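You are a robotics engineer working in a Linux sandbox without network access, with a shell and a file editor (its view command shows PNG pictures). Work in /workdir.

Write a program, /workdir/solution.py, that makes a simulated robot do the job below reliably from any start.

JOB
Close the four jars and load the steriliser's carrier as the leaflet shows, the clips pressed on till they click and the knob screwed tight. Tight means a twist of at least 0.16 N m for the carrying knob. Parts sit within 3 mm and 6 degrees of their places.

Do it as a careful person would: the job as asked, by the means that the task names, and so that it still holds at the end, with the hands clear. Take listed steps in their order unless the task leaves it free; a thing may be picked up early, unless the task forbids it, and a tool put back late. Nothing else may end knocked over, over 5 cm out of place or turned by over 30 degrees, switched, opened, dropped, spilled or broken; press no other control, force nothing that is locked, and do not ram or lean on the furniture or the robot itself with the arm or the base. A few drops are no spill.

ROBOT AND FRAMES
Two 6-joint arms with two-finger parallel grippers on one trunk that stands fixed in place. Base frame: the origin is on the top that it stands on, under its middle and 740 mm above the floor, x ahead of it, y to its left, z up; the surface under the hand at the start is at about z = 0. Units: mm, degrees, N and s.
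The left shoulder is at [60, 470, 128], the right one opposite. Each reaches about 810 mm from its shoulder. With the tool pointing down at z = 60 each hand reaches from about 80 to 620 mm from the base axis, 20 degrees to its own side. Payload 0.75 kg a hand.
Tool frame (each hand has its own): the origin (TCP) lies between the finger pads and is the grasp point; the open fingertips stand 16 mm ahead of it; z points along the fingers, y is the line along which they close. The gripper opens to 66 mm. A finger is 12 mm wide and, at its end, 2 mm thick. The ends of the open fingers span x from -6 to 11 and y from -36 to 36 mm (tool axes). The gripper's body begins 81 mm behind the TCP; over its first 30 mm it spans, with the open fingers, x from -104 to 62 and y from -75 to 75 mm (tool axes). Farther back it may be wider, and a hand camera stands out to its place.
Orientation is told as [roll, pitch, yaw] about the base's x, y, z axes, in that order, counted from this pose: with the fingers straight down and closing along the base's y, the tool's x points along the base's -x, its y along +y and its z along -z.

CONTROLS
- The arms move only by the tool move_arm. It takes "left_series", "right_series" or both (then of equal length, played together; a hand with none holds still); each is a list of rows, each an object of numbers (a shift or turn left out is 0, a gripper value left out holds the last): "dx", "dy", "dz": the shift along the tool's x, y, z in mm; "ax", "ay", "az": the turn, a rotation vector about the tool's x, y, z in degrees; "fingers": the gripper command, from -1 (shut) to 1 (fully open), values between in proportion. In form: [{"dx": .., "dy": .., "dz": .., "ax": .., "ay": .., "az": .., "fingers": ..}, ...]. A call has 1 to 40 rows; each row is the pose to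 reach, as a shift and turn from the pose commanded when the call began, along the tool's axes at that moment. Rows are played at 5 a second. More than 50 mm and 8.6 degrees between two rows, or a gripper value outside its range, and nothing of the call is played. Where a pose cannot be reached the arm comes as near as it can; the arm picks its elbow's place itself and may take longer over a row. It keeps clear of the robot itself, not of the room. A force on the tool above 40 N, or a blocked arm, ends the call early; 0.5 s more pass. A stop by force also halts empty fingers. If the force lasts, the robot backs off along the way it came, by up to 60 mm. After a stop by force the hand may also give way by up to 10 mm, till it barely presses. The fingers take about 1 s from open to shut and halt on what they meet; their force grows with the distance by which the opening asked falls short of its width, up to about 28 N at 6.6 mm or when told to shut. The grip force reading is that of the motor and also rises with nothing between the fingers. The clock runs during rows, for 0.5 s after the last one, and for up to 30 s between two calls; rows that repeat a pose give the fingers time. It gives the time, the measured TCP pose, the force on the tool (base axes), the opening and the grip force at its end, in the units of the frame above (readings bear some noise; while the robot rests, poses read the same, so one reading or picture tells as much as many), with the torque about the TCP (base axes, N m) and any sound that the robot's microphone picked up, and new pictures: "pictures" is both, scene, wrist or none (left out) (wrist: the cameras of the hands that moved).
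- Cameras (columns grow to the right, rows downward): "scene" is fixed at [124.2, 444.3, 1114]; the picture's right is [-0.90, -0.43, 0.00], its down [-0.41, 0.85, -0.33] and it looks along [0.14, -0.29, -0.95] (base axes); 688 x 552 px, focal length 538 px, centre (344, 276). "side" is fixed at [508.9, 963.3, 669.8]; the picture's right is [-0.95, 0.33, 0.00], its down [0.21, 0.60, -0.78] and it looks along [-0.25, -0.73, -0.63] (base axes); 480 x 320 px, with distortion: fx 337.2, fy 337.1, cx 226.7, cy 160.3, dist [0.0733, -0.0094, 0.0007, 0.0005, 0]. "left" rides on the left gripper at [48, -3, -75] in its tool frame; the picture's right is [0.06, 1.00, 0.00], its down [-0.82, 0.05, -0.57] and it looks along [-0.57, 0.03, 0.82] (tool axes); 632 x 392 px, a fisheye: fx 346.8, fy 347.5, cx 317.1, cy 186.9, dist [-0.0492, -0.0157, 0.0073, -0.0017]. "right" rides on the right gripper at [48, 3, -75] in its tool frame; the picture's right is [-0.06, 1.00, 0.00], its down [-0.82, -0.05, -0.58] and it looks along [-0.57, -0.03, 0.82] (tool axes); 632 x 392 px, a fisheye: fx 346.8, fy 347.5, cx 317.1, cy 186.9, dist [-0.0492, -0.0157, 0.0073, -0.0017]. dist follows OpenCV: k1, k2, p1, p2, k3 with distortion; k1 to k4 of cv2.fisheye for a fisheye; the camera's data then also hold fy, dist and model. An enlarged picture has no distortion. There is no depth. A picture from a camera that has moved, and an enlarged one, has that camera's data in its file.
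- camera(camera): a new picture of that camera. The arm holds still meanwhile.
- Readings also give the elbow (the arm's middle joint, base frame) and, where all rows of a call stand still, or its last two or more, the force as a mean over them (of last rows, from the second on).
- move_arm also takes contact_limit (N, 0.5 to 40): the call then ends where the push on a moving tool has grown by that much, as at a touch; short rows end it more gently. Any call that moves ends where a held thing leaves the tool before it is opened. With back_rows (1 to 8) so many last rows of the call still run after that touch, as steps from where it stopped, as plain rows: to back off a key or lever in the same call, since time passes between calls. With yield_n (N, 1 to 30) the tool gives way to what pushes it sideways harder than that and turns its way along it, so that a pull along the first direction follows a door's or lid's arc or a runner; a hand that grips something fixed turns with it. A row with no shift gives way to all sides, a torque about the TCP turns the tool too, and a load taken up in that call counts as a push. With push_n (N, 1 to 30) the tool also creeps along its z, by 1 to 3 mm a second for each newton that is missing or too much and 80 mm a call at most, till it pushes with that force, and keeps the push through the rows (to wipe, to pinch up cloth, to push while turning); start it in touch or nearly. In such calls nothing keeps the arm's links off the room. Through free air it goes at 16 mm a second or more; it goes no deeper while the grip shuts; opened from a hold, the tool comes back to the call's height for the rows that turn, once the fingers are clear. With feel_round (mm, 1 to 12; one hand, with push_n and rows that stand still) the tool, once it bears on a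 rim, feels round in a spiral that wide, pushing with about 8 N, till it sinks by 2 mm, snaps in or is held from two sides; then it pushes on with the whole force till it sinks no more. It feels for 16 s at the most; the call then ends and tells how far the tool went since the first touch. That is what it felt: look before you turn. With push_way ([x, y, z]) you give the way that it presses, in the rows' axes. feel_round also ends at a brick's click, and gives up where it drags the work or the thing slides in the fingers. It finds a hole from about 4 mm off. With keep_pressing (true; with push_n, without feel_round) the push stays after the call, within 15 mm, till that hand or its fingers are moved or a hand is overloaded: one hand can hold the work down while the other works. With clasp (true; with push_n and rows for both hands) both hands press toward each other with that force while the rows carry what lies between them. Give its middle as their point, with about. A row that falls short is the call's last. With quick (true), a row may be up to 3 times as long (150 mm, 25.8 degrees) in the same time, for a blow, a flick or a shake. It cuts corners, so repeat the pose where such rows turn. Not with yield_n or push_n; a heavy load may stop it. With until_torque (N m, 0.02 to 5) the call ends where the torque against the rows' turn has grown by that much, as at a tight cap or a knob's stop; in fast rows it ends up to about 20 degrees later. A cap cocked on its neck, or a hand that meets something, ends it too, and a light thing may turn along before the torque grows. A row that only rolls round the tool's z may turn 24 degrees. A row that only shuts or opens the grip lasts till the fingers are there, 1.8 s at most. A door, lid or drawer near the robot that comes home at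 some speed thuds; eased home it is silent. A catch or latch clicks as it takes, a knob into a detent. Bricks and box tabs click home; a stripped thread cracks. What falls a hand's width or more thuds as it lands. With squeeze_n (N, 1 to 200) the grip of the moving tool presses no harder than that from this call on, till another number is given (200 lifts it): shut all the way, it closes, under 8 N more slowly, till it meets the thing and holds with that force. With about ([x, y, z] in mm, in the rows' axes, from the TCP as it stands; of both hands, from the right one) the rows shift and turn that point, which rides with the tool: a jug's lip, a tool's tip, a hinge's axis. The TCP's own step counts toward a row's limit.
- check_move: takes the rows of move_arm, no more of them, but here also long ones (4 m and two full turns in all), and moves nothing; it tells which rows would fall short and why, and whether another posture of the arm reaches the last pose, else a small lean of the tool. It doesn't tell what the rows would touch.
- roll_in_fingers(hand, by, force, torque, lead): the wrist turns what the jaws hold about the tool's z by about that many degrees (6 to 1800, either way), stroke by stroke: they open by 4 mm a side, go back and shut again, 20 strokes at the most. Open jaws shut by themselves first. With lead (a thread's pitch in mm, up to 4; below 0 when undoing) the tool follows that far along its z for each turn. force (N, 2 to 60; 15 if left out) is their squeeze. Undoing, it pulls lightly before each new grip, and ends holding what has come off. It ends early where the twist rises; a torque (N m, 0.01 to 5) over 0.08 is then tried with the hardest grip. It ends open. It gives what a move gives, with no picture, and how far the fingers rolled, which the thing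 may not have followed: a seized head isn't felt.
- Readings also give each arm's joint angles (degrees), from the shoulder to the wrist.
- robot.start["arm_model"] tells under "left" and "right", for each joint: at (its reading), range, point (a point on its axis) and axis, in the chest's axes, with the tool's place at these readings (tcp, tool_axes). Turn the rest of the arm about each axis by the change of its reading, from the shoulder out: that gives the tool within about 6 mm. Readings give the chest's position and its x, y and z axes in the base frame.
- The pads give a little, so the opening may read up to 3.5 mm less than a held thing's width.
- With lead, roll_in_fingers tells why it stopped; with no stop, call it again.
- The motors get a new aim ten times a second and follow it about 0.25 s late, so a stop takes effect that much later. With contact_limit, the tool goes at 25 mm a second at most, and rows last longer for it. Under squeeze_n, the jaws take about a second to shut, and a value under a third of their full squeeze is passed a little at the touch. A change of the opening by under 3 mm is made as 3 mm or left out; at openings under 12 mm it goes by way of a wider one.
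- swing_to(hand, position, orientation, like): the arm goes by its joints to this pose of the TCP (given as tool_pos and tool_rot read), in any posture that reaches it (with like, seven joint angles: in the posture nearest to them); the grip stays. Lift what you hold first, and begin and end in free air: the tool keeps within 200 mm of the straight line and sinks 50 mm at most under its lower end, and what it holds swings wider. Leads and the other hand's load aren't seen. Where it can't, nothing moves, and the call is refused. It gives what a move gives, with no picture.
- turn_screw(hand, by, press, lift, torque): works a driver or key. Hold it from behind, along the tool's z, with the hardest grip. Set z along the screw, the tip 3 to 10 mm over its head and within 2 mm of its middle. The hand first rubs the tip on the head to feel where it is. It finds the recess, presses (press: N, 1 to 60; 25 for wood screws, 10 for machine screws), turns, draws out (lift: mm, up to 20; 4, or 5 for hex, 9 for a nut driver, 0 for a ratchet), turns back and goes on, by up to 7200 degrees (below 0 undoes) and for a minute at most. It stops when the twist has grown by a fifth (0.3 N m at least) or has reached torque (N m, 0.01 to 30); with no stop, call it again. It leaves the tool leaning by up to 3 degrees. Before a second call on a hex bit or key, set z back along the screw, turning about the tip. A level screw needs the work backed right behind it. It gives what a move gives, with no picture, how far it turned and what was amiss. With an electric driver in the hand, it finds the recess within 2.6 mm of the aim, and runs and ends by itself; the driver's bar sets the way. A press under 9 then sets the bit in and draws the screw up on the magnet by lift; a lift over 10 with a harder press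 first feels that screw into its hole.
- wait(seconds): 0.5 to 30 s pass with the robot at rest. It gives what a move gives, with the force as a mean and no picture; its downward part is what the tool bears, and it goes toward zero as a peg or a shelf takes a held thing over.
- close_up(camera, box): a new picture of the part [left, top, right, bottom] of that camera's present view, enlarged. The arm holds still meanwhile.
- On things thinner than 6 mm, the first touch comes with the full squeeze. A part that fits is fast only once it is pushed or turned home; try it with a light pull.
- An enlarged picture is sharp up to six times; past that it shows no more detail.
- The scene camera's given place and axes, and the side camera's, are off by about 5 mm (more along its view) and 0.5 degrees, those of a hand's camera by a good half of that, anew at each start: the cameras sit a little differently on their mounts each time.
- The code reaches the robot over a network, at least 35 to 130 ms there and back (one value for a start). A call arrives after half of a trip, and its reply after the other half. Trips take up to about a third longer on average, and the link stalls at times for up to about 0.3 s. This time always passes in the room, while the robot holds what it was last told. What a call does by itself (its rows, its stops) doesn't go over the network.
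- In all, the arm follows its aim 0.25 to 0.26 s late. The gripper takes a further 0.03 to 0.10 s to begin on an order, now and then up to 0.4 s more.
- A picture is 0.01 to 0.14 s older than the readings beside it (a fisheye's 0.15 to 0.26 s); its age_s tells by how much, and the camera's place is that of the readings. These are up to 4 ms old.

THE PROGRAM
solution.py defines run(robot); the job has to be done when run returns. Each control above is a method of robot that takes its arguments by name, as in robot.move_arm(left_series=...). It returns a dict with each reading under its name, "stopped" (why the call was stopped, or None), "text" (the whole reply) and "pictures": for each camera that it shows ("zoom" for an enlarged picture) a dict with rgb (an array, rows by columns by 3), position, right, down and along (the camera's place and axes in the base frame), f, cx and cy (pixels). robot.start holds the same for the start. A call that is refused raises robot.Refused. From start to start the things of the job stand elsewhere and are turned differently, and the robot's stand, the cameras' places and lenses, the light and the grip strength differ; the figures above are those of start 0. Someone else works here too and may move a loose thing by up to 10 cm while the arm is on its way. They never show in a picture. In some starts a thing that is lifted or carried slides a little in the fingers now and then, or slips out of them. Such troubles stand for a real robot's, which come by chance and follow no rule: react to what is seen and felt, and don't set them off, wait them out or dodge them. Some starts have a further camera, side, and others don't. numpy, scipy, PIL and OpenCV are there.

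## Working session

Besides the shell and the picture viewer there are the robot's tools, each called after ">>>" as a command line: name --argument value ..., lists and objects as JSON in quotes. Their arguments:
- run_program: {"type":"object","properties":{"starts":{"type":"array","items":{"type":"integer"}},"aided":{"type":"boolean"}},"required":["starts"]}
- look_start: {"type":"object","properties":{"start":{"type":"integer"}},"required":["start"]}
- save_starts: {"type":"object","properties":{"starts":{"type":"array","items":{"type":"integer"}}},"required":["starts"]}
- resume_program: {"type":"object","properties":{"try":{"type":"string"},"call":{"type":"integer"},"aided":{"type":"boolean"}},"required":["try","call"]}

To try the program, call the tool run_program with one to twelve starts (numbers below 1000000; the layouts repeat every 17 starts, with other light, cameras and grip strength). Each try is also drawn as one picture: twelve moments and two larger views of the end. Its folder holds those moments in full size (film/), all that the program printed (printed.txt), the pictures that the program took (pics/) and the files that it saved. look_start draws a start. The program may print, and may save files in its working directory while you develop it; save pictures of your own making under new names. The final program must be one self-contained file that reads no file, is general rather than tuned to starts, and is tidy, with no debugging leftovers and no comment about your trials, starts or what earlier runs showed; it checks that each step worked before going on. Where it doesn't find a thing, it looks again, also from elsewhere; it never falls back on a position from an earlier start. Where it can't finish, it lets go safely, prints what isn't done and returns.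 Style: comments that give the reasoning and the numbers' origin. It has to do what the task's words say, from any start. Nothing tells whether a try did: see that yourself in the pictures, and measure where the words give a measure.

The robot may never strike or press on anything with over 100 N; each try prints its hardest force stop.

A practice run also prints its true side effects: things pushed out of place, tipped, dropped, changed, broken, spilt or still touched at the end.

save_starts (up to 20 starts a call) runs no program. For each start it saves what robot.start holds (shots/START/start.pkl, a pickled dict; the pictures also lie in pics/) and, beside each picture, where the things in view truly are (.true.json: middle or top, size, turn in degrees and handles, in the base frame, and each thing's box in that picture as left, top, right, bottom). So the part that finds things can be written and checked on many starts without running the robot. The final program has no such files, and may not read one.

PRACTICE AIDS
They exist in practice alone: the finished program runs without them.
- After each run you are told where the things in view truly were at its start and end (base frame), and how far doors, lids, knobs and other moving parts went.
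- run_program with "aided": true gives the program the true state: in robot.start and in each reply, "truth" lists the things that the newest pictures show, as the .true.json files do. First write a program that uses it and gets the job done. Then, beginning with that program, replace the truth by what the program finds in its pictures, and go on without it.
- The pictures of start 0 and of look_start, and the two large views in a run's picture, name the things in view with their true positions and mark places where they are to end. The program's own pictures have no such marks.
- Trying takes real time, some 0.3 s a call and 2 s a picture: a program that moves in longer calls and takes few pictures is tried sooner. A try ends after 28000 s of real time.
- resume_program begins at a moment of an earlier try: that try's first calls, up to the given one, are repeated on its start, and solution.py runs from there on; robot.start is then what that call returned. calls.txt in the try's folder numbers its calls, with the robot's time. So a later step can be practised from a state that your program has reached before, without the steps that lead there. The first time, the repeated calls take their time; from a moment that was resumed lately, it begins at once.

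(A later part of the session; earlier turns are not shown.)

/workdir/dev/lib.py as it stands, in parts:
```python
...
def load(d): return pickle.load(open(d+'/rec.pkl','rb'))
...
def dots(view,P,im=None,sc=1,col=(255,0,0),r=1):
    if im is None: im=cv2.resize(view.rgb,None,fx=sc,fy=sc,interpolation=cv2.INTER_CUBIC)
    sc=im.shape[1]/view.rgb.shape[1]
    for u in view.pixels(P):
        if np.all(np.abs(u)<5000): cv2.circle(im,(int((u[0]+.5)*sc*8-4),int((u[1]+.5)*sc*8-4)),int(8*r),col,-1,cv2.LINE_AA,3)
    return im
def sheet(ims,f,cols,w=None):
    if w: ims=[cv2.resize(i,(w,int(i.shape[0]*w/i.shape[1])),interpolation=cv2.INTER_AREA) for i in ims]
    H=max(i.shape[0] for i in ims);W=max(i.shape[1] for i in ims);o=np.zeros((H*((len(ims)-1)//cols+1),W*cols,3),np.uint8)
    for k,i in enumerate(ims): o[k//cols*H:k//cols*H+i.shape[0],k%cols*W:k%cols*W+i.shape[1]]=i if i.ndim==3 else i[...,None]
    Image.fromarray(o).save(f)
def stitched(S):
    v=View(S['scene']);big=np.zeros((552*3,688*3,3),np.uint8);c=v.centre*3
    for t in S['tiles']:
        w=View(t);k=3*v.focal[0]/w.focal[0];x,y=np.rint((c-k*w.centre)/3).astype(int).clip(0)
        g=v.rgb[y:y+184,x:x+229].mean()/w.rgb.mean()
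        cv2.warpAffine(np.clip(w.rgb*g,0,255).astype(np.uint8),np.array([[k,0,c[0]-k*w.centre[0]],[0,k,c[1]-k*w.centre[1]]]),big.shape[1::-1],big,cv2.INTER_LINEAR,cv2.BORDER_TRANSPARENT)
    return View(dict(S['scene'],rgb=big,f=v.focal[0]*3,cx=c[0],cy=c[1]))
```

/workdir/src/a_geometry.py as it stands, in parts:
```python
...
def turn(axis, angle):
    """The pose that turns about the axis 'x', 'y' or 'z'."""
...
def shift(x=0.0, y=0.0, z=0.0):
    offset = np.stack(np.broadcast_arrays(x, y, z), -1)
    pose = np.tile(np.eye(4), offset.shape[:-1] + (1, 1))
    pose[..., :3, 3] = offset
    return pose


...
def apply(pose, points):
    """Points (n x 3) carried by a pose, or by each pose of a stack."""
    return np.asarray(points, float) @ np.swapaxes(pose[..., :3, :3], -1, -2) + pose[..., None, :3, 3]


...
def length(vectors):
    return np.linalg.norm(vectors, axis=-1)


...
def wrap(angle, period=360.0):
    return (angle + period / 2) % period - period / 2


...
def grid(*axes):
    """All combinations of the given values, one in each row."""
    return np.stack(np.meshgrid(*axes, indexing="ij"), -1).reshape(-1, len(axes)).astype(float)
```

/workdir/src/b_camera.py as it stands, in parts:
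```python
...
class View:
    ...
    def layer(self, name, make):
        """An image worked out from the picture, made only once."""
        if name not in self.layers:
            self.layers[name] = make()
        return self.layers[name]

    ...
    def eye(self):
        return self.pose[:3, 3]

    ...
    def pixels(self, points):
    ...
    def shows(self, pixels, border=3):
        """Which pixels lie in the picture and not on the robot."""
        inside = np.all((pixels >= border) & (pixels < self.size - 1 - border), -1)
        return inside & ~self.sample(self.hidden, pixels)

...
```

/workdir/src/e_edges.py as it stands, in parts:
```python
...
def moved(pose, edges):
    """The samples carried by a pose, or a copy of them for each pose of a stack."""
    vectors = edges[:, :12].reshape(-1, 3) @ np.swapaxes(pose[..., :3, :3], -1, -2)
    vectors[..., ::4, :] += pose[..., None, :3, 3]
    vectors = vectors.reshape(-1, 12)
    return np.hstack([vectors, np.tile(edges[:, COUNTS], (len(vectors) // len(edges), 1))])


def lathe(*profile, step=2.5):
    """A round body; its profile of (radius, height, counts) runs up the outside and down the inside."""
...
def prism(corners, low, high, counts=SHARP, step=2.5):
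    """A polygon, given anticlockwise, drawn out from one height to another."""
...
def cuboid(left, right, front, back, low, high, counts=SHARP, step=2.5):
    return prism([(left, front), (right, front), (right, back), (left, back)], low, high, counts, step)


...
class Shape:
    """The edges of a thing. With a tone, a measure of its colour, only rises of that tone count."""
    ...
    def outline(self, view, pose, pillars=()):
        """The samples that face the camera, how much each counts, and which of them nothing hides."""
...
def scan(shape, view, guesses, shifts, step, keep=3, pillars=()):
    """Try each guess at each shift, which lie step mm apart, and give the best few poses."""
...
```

```bash
cd /workdir; cat > dev/shp.py <<'E'
def orange(c): return (c[...,0]-1.6*c[...,1]+0.6*c[...,2])
def ns(G): return type('g',(),G)
GJ=dict(rb=25.75,z0=1.5,zc=69,rf=28.5,z1=72,z2=77,rl=22.25,z3=79.5,rt=21,zt=81,rm=19)
def mk_jar(G):
    g=ns(G);return Shape(lathe((0,0,UNSEEN),(g.rb,g.z0,OUTLINE),(g.rb,g.zc,(0,.3,0)),(g.rf,g.z1,GLASS),(g.rf,g.z2,GLASS),(g.rl,g.z2,(0,.4,.4)),(g.rl,g.z3,UNSEEN),(g.rt,g.zt,(0,.4,.4)),(g.rm,g.zt,GLASS),(g.rm,70,UNSEEN)))
GL=dict(r0=15.25,r1=17.85,z1=6,r2=28.5,z2=15.3,r3=27,z3=17)
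def mk_lid(G):
    g=ns(G);return Shape(lathe((0,0,UNSEEN),(g.r0,0,(.4,.4,.4)),(g.r1,g.z1,(.3,.3,.3)),(g.r2,g.z1,(.2,1,.2)),(g.r2,g.z2,(0,1,.2)),(g.r3,g.z3,(0,1,.3)),(0,g.z3,UNSEEN)))
GS=dict(ro=28.5,ri=23,h=4,t1=39.5,tw=5,t0=0.3,t2=3.7)
def mk_seal(G):
    g=ns(G);ring=lathe((g.ri,0,UNSEEN),(g.ro,0,OUTLINE),(g.ro,g.h,OUTLINE),(g.ri,g.h,OUTLINE),(g.ri,0,OUTLINE),(g.ro,0,UNSEEN))
    tab=cuboid(26,g.t1,-g.tw,g.tw,g.t0,g.t2,OUTLINE,step=.8)
    return Shape(ring[(ring[:,0]<25)|(np.abs(ring[:,1])>6)],tab[tab[:,0]>29.5],tone=orange)
GC=dict(xo=34,xr=31.5,xk=29,zk=-18,xt=32,zt=-24.4,zb=1.6,w=7,bx=13,bw=6,bz=9.6)
def mk_clip(G):
    g=ns(G);half=[(g.xr,0),(g.xk,g.zk),(g.xt,g.zt),(g.xo,g.zt),(g.xo,g.zb)];poly=half+[(-x,z) for x,z in half[::-1]]
    blk=cuboid(-g.bx,g.bx,-g.bw,g.bw,g.zb,g.bz,SOFT,step=1.5)
    return Shape(moved(turn('x',90),prism(poly,-g.w,g.w,SOFT,step=2)),blk[blk[:,2]>2])
GK=dict(rs=10.5,z1=13,rh=18,z2=19,z3=32,r4=17,z4=34,r5=15,z5=35)
def mk_knob(G):
    g=ns(G);return Shape(lathe((0,0,UNSEEN),(g.rs,0,OUTLINE),(g.rs,g.z1,UNSEEN),(g.rh,g.z2,OUTLINE),(g.rh,g.z3,OUTLINE),(g.r4,g.z4,OUTLINE),(g.r5,g.z5,OUTLINE),(0,g.z5,UNSEEN),step=1.5),tone=darkness)
GT=dict(r=7,rc=8.5,z1=168,z2=184)
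def mk_thermo(G):
    g=ns(G);return Shape(lathe((g.r,55,UNSEEN),(g.r,g.z1-4,OUTLINE),(g.r,g.z1-3,UNSEEN),step=4),lathe((0,g.z1,UNSEEN),(g.rc,g.z1,OUTLINE),(g.rc,g.z2,SOFT),(0,g.z2,UNSEEN),step=1.5))
GD=dict(p=39,pz=6,b=28,bz=46,hr=8.5)
def mk_stand(G):
    g=ns(G);blk=cuboid(-g.b,g.b,-g.b,g.b,g.pz,g.bz,SOFT)
    return Shape(cuboid(-g.p,g.p,-g.p,g.p,0,g.pz,OUTLINE),blk[blk[:,2]>g.pz+.1],lathe((12,g.bz,UNSEEN),(g.hr,g.bz,SOFT),(g.hr,30,UNSEEN)))
GF=dict(w=211,h=299,a=30)
def mk_leaf(G):
    g=ns(G);return Shape(moved(turn('y',g.a),cuboid(0,1,-g.w,g.w,0,g.h,OUTLINE,step=8)))
E
cat > dev/v8.py <<'E'
exec(open('dev/lib.py').read());exec(open('dev/shp.py').read())
X,Y=np.arange(-40,860,2.),np.arange(-760,760,2.)
def near(x,c,w): return np.exp(-.5*((x-c)/w)**2)
def hue(c,h,w):
    hsv=cv2.cvtColor(c,cv2.COLOR_RGB2HSV);return near(wrap(hsv[...,0]-h),0,w)*np.clip((hsv[...,1]-.12)/.3,0,1)
def tint(c,r,b,w):
    c=c+4;return near(c[...,0]/c[...,1],r,w)*near(c[...,2]/c[...,1],b,w)
def rough(c):
    return np.clip(length(c-cv2.medianBlur(c.clip(0,255).astype(np.uint8),21))/30-.3,0,1)
K={ # shape, cue, height, inner, outer, yaws, rest
'carrier':(CARRIER_SHAPE,lambda c:tint(c,1.02,.98,.05),10,0,105,np.arange(0,360,6),np.eye(4),1),
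'stand':(mk_stand(GD),lambda c:hue(c,33,12),25,0,40,np.arange(0,90,6),np.eye(4),1),
'seal':(mk_seal(GS),lambda c:hue(c,16,9),20,22,29,np.arange(0,360,8),shift(0,0,16),4),
'cherry':(mk_jar(GJ),lambda c:hue(c,358,14),45,0,25,[0],np.eye(4),1),
'bean':(mk_jar(GJ),lambda c:hue(c,100,22),45,0,25,[0],np.eye(4),1),
'mirabelle':(mk_jar(GJ),lambda c:hue(c,47,10),45,0,25,[0],np.eye(4),1),
'damson':(mk_jar(GJ),lambda c:hue(c,275,25),45,0,25,[0],np.eye(4),1),
'lid':(mk_lid(GL),lambda c:tint(c,.91,.95,.04),12,0,28,[0],np.eye(4),4),
'knob':(mk_knob(GK),lambda c:np.clip((100-c.mean(-1))/35,0,1),28,0,18,[0],np.eye(4),1),
'clip':(mk_clip(GC),rough,7,0,34,np.arange(0,360,8),shift(0,0,7)@turn('x',90)@shift(0,0,6),4),
}
def plan(v,z):
    px=v.pixels(grid(X,Y,[z])).reshape(len(X),len(Y),2)
    return cv2.remap(v.layer('soft',lambda:cv2.GaussianBlur(v.colours,(0,0),1)),px.astype(np.float32),None,cv2.INTER_LINEAR),v.shows(px)
def seeds(v,k,n):
    sh,cue,z,r0,r1=K[k][:5];p,ok=plan(v,z);tab=np.median(p[60:320,100:660][ok[60:320,100:660]],0);c=cue((p/tab*[122,138,144]).astype(np.float32)).astype(np.float32)*ok
    a=np.arange(-(r1+20)//2,(r1+20)//2+1)*2;r=np.hypot(a[:,None],a);ins=(r>=r0)&(r<=r1);out=((r>r1+6)&(r<r1+18))|(r<r0-6)
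    m=cv2.filter2D(c,-1,ins/ins.sum()-out/out.sum());pk=np.argwhere((m==ndimage.maximum_filter(m,r1))&(m>.03));pk=pk[np.argsort(-m[tuple(pk.T)])][:n]
    return [(X[i],Y[j],m[i,j]) for i,j in pk]
if __name__=='__main__':
  ALL={}
  for s in (18,19,20,22,23,24,25,29,32,33):
    st,calls,S=load(f'runs/013_start{s}');v=stitched(S);im=v.rgb.copy();t0=time.time();print(s);ALL[s]={}
    for k in K:
        sh,_,_,_,_,yaws,rest,n=K[k];o=[]
        for x,y,m in seeds(v,k,n+2):
            P,w=scan(sh,v,[shift(x,y)@turn('z',a)@rest for a in yaws],grid(np.arange(-12,13,2),np.arange(-12,13,2),[0]),2,keep=3)
            f=max((Fit(sh,[v],p,[5,5,3,.01,.01,10],widths=(2,1.5,1,1)) for p in P),key=lambda f:f.score)
            o.append((f.score,m,f.pose))
        o.sort(key=lambda a:-a[0]*a[1]**.5);ALL[s][k]=o
        for a in o[:n]: e,c,fr=sh.outline(v,a[2]);dots(v,apply(a[2],e[:,:3]),im)
        print('  ',k,' '.join('%.2f/%.2f'%a[:2]+(' |' if i==n-1 else '') for i,a in enumerate(o)))
    print(time.time()-t0);Image.fromarray(im).save(f'/tmp/det{s}.png')
  pickle.dump(ALL,open('/tmp/det.pkl','wb'))
E
python3 dev/v8.py
```

```text
18
   carrier 0.90/0.83 | 0.20/0.36 0.18/0.38
   stand 0.70/0.74 | 0.54/0.50 0.47/0.54
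   seal 0.90/0.77 0.87/0.78 0.83/0.78 0.17/0.18 | 0.19/0.15 0.17/0.15
   cherry 0.72/0.57 | 0.42/0.26 0.16/0.24
   bean 0.70/0.67 | 0.49/0.16 0.42/0.06
   mirabelle 0.45/0.18 | 0.39/0.18 0.35/0.20
   damson 0.44/0.34 | 0.54/0.04
   lid 0.88/0.80 0.88/0.77 0.85/0.79 0.86/0.76 | 0.62/0.29 0.55/0.30
   knob 0.67/0.92 | 0.35/0.66 0.21/0.64
   clip 0.67/0.54 0.63/0.62 0.60/0.64 0.60/0.54 | 0.57/0.59 0.58/0.56
6.6331095695495605
19
   carrier 0.89/0.86 | 0.26/0.57 0.24/0.51
   stand 0.81/0.80 | 0.59/0.54 0.53/0.54
   seal 0.96/0.79 0.95/0.79 0.96/0.79 0.95/0.79 | 0.25/0.16 0.25/0.16
   cherry 0.71/0.70 | 0.47/0.15 0.46/0.13
   bean 0.76/0.48 | 0.71/0.05 0.52/0.09
   mirabelle 0.71/0.77 | 0.43/0.23 0.41/0.23
   damson 0.75/0.46 |
   lid 0.81/0.88 0.79/0.87 0.75/0.85 0.74/0.84 | 0.70/0.14 0.65/0.14
   knob 0.55/0.88 | 0.48/0.60 0.34/0.62
   clip 0.69/0.55 0.59/0.61 0.56/0.61 0.58/0.54 | 0.57/0.53 0.50/0.54
4.942098617553711
20
   carrier 0.81/0.90 | 0.32/0.37 0.29/0.41
   stand 0.80/0.81 | 0.56/0.55 0.52/0.57
   seal 0.83/0.80 0.82/0.80 0.76/0.80 0.73/0.82 | 0.20/0.16 0.20/0.15
   cherry 0.64/0.67 | 0.44/0.19 0.35/0.21
   bean 0.70/0.72 | 0.48/0.13 0.48/0.05
   mirabelle 0.70/0.76 | 0.45/0.18 0.43/0.19
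   damson 0.65/0.42 |
   lid 0.75/0.82 0.73/0.84 0.72/0.80 0.62/0.20 | 0.53/0.19 0.57/0.16
   knob 0.64/0.92 | 0.25/0.75 0.23/0.71
   clip 0.63/0.77 0.56/0.73 0.57/0.69 0.58/0.65 | 0.58/0.63 0.54/0.67
5.953555107116699
22
   carrier 0.74/0.88 | 0.23/0.50 0.21/0.47
   stand 0.72/0.73 | 0.57/0.53 0.56/0.53
   seal 0.91/0.75 0.92/0.71 0.91/0.66 0.91/0.66 | 0.30/0.15 0.29/0.15
   cherry 0.58/0.32 | 0.47/0.46 0.40/0.29
   bean 0.72/0.68 | 0.44/0.27 0.71/0.07
   mirabelle 0.71/0.67 | 0.44/0.27 0.40/0.27
   damson 0.77/0.51 | 0.54/0.03
   lid 0.86/0.89 0.86/0.89 0.85/0.90 0.81/0.75 | 0.30/0.27 0.26/0.26
   knob 0.78/0.94 | 0.42/0.77 0.30/0.65
   clip 0.68/0.53 0.61/0.64 0.60/0.62 0.60/0.59 | 0.62/0.53 0.51/0.57
6.086874961853027
23
   carrier 0.93/0.87 | 0.38/0.39 0.34/0.37
   stand 0.82/0.76 | 0.56/0.66 0.50/0.62
   seal 0.89/0.69 0.84/0.78 0.87/0.72 0.88/0.69 | 0.34/0.18 0.35/0.16
   cherry 0.62/0.63 | 0.32/0.26 0.31/0.26
   bean 0.74/0.61 | 0.75/0.06 0.44/0.15
   mirabelle 0.75/0.68 | 0.59/0.24 0.55/0.26
   damson 0.76/0.52 |
   lid 0.86/0.89 0.81/0.87 0.82/0.83 0.78/0.89 | 0.62/0.20 0.61/0.19
   knob 0.64/0.92 | 0.48/0.73 0.38/0.59
   clip 0.71/0.62 0.65/0.67 0.62/0.69 0.64/0.63 | 0.61/0.57 0.57/0.67
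6.27197003364563
24
   carrier 0.80/0.91 | 0.31/0.47 0.37/0.30
   stand 0.80/0.77 | 0.57/0.54 0.45/0.58
   seal 0.96/0.79 0.95/0.80 0.95/0.79 0.92/0.81 | 0.22/0.17 0.21/0.17
   cherry 0.71/0.74 | 0.53/0.18 0.55/0.16
   bean 0.70/0.71 | 0.53/0.11 0.47/0.03
   mirabelle 0.74/0.75 | 0.46/0.20 0.44/0.21
   damson 0.75/0.50 |
   lid 0.93/0.88 0.90/0.87 0.86/0.88 0.81/0.88 | 0.64/0.22 0.65/0.19
   knob 0.73/0.93 | 0.56/0.80 0.46/0.68
   clip 0.67/0.57 0.62/0.65 0.64/0.58 0.58/0.61 | 0.55/0.54 0.51/0.55
4.91040563583374
25
   carrier 0.90/0.73 | 0.26/0.59 0.22/0.62
   stand 0.78/0.80 | 0.57/0.55 0.49/0.55
   seal 0.95/0.81 0.95/0.79 0.94/0.79 0.94/0.77 | 0.29/0.15 0.25/0.15
   cherry 0.74/0.65 | 0.57/0.15 0.51/0.15
   bean 0.74/0.69 | 0.73/0.05 0.46/0.10
   mirabelle 0.73/0.69 | 0.46/0.24 0.44/0.23
   damson 0.80/0.42 |
   lid 0.90/0.73 0.85/0.75 0.86/0.71 0.82/0.77 | 0.63/0.19 0.34/0.16
   knob 0.57/0.90 | 0.37/0.67 0.32/0.75
   clip 0.68/0.45 0.62/0.53 0.59/0.56 0.62/0.52 | 0.55/0.52 0.59/0.45
5.3407018184661865
29
   carrier 0.91/0.87 | 0.35/0.45 0.36/0.35
   stand 0.68/0.85 | 0.65/0.54 0.64/0.56
   seal 0.88/0.79 0.86/0.78 0.84/0.78 0.81/0.81 | 0.29/0.20 0.24/0.17
   cherry 0.72/0.65 | 0.42/0.23 0.35/0.23
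   bean 0.77/0.69 | 0.55/0.14 0.51/0.05
   mirabelle 0.75/0.78 | 0.54/0.19 0.49/0.19
   damson 0.74/0.51 |
   lid 0.85/0.92 0.85/0.87 0.80/0.89 0.75/0.88 | 0.65/0.19 0.64/0.18
   knob 0.63/0.94 | 0.51/0.72 0.42/0.72
   clip 0.72/0.56 0.68/0.61 0.62/0.72 0.67/0.56 | 0.58/0.67 0.51/0.59
5.740477561950684
32
   carrier 0.91/0.94 | 0.26/0.55 0.28/0.43
   stand 0.85/0.82 | 0.64/0.55 0.57/0.53
   seal 0.93/0.82 0.92/0.83 0.91/0.83 0.89/0.82 | 0.18/0.15 0.17/0.13
   cherry 0.82/0.70 | 0.24/0.21 0.21/0.21
   bean 0.78/0.50 | 0.50/0.13 0.55/0.04
   mirabelle 0.76/0.77 | 0.54/0.21 0.46/0.22
   damson 0.82/0.55 |
   lid 0.87/0.84 0.82/0.89 0.82/0.84 0.79/0.81 | 0.42/0.13 0.25/0.16
   knob 0.84/0.88 | 0.65/0.76 0.29/0.59
   clip 0.70/0.66 0.66/0.72 0.67/0.64 0.63/0.66 | 0.63/0.57 0.53/0.64
4.994501829147339
33
   carrier 0.75/0.91 | 0.34/0.41 0.37/0.35
   stand 0.84/0.75 | 0.63/0.55 0.62/0.56
   seal 0.89/0.81 0.86/0.81 0.85/0.82 0.81/0.82 | 0.22/0.17 0.20/0.18
   cherry 0.72/0.62 | 0.37/0.23 0.35/0.23
   bean 0.71/0.73 | 0.54/0.15 0.52/0.05
   mirabelle 0.74/0.85 | 0.48/0.21 0.40/0.21
   damson 0.58/0.46 |
   lid 0.78/0.87 0.74/0.86 0.72/0.87 0.72/0.87 | 0.58/0.24 0.61/0.20
   knob 0.77/0.95 | 0.51/0.64 0.44/0.66
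   clip 0.70/0.72 0.67/0.65 0.65/0.68 0.62/0.71 | 0.61/0.66 0.56/0.57
5.420560836791992
```

```bash
cd /workdir; cat > dev/v9.py <<'E'
__name__='x'
exec(open('dev/v8.py').read())
ALL=pickle.load(open('/tmp/det.pkl','rb'));ims=[]
for s in (18,23,32):
    v=stitched(load(f'runs/013_start{s}')[2])
    for k,i in (('stand',0),('seal',0),('cherry',0),('lid',0),('knob',0),('clip',0),('clip',1)):
        p=ALL[s][k][i][2];e,c,fr=K[k][0].outline(v,p);P=apply(p,e[:,:3]);u=v.pixels(P);x,y=((u.min(0)+u.max(0))/2).astype(int);h=int((u.max(0)-u.min(0)).max()*.6)
        w=copy.copy(v);w.rgb=v.rgb[y-h:y+h,x-h:x+h];w.centre=v.centre-[x-h,y-h];ims.append(dots(w,P,sc=280/(2*h),r=.8))
sheet(ims,'/tmp/a.png',7)
E
python3 dev/v9.py
```

```text
(no output)
```

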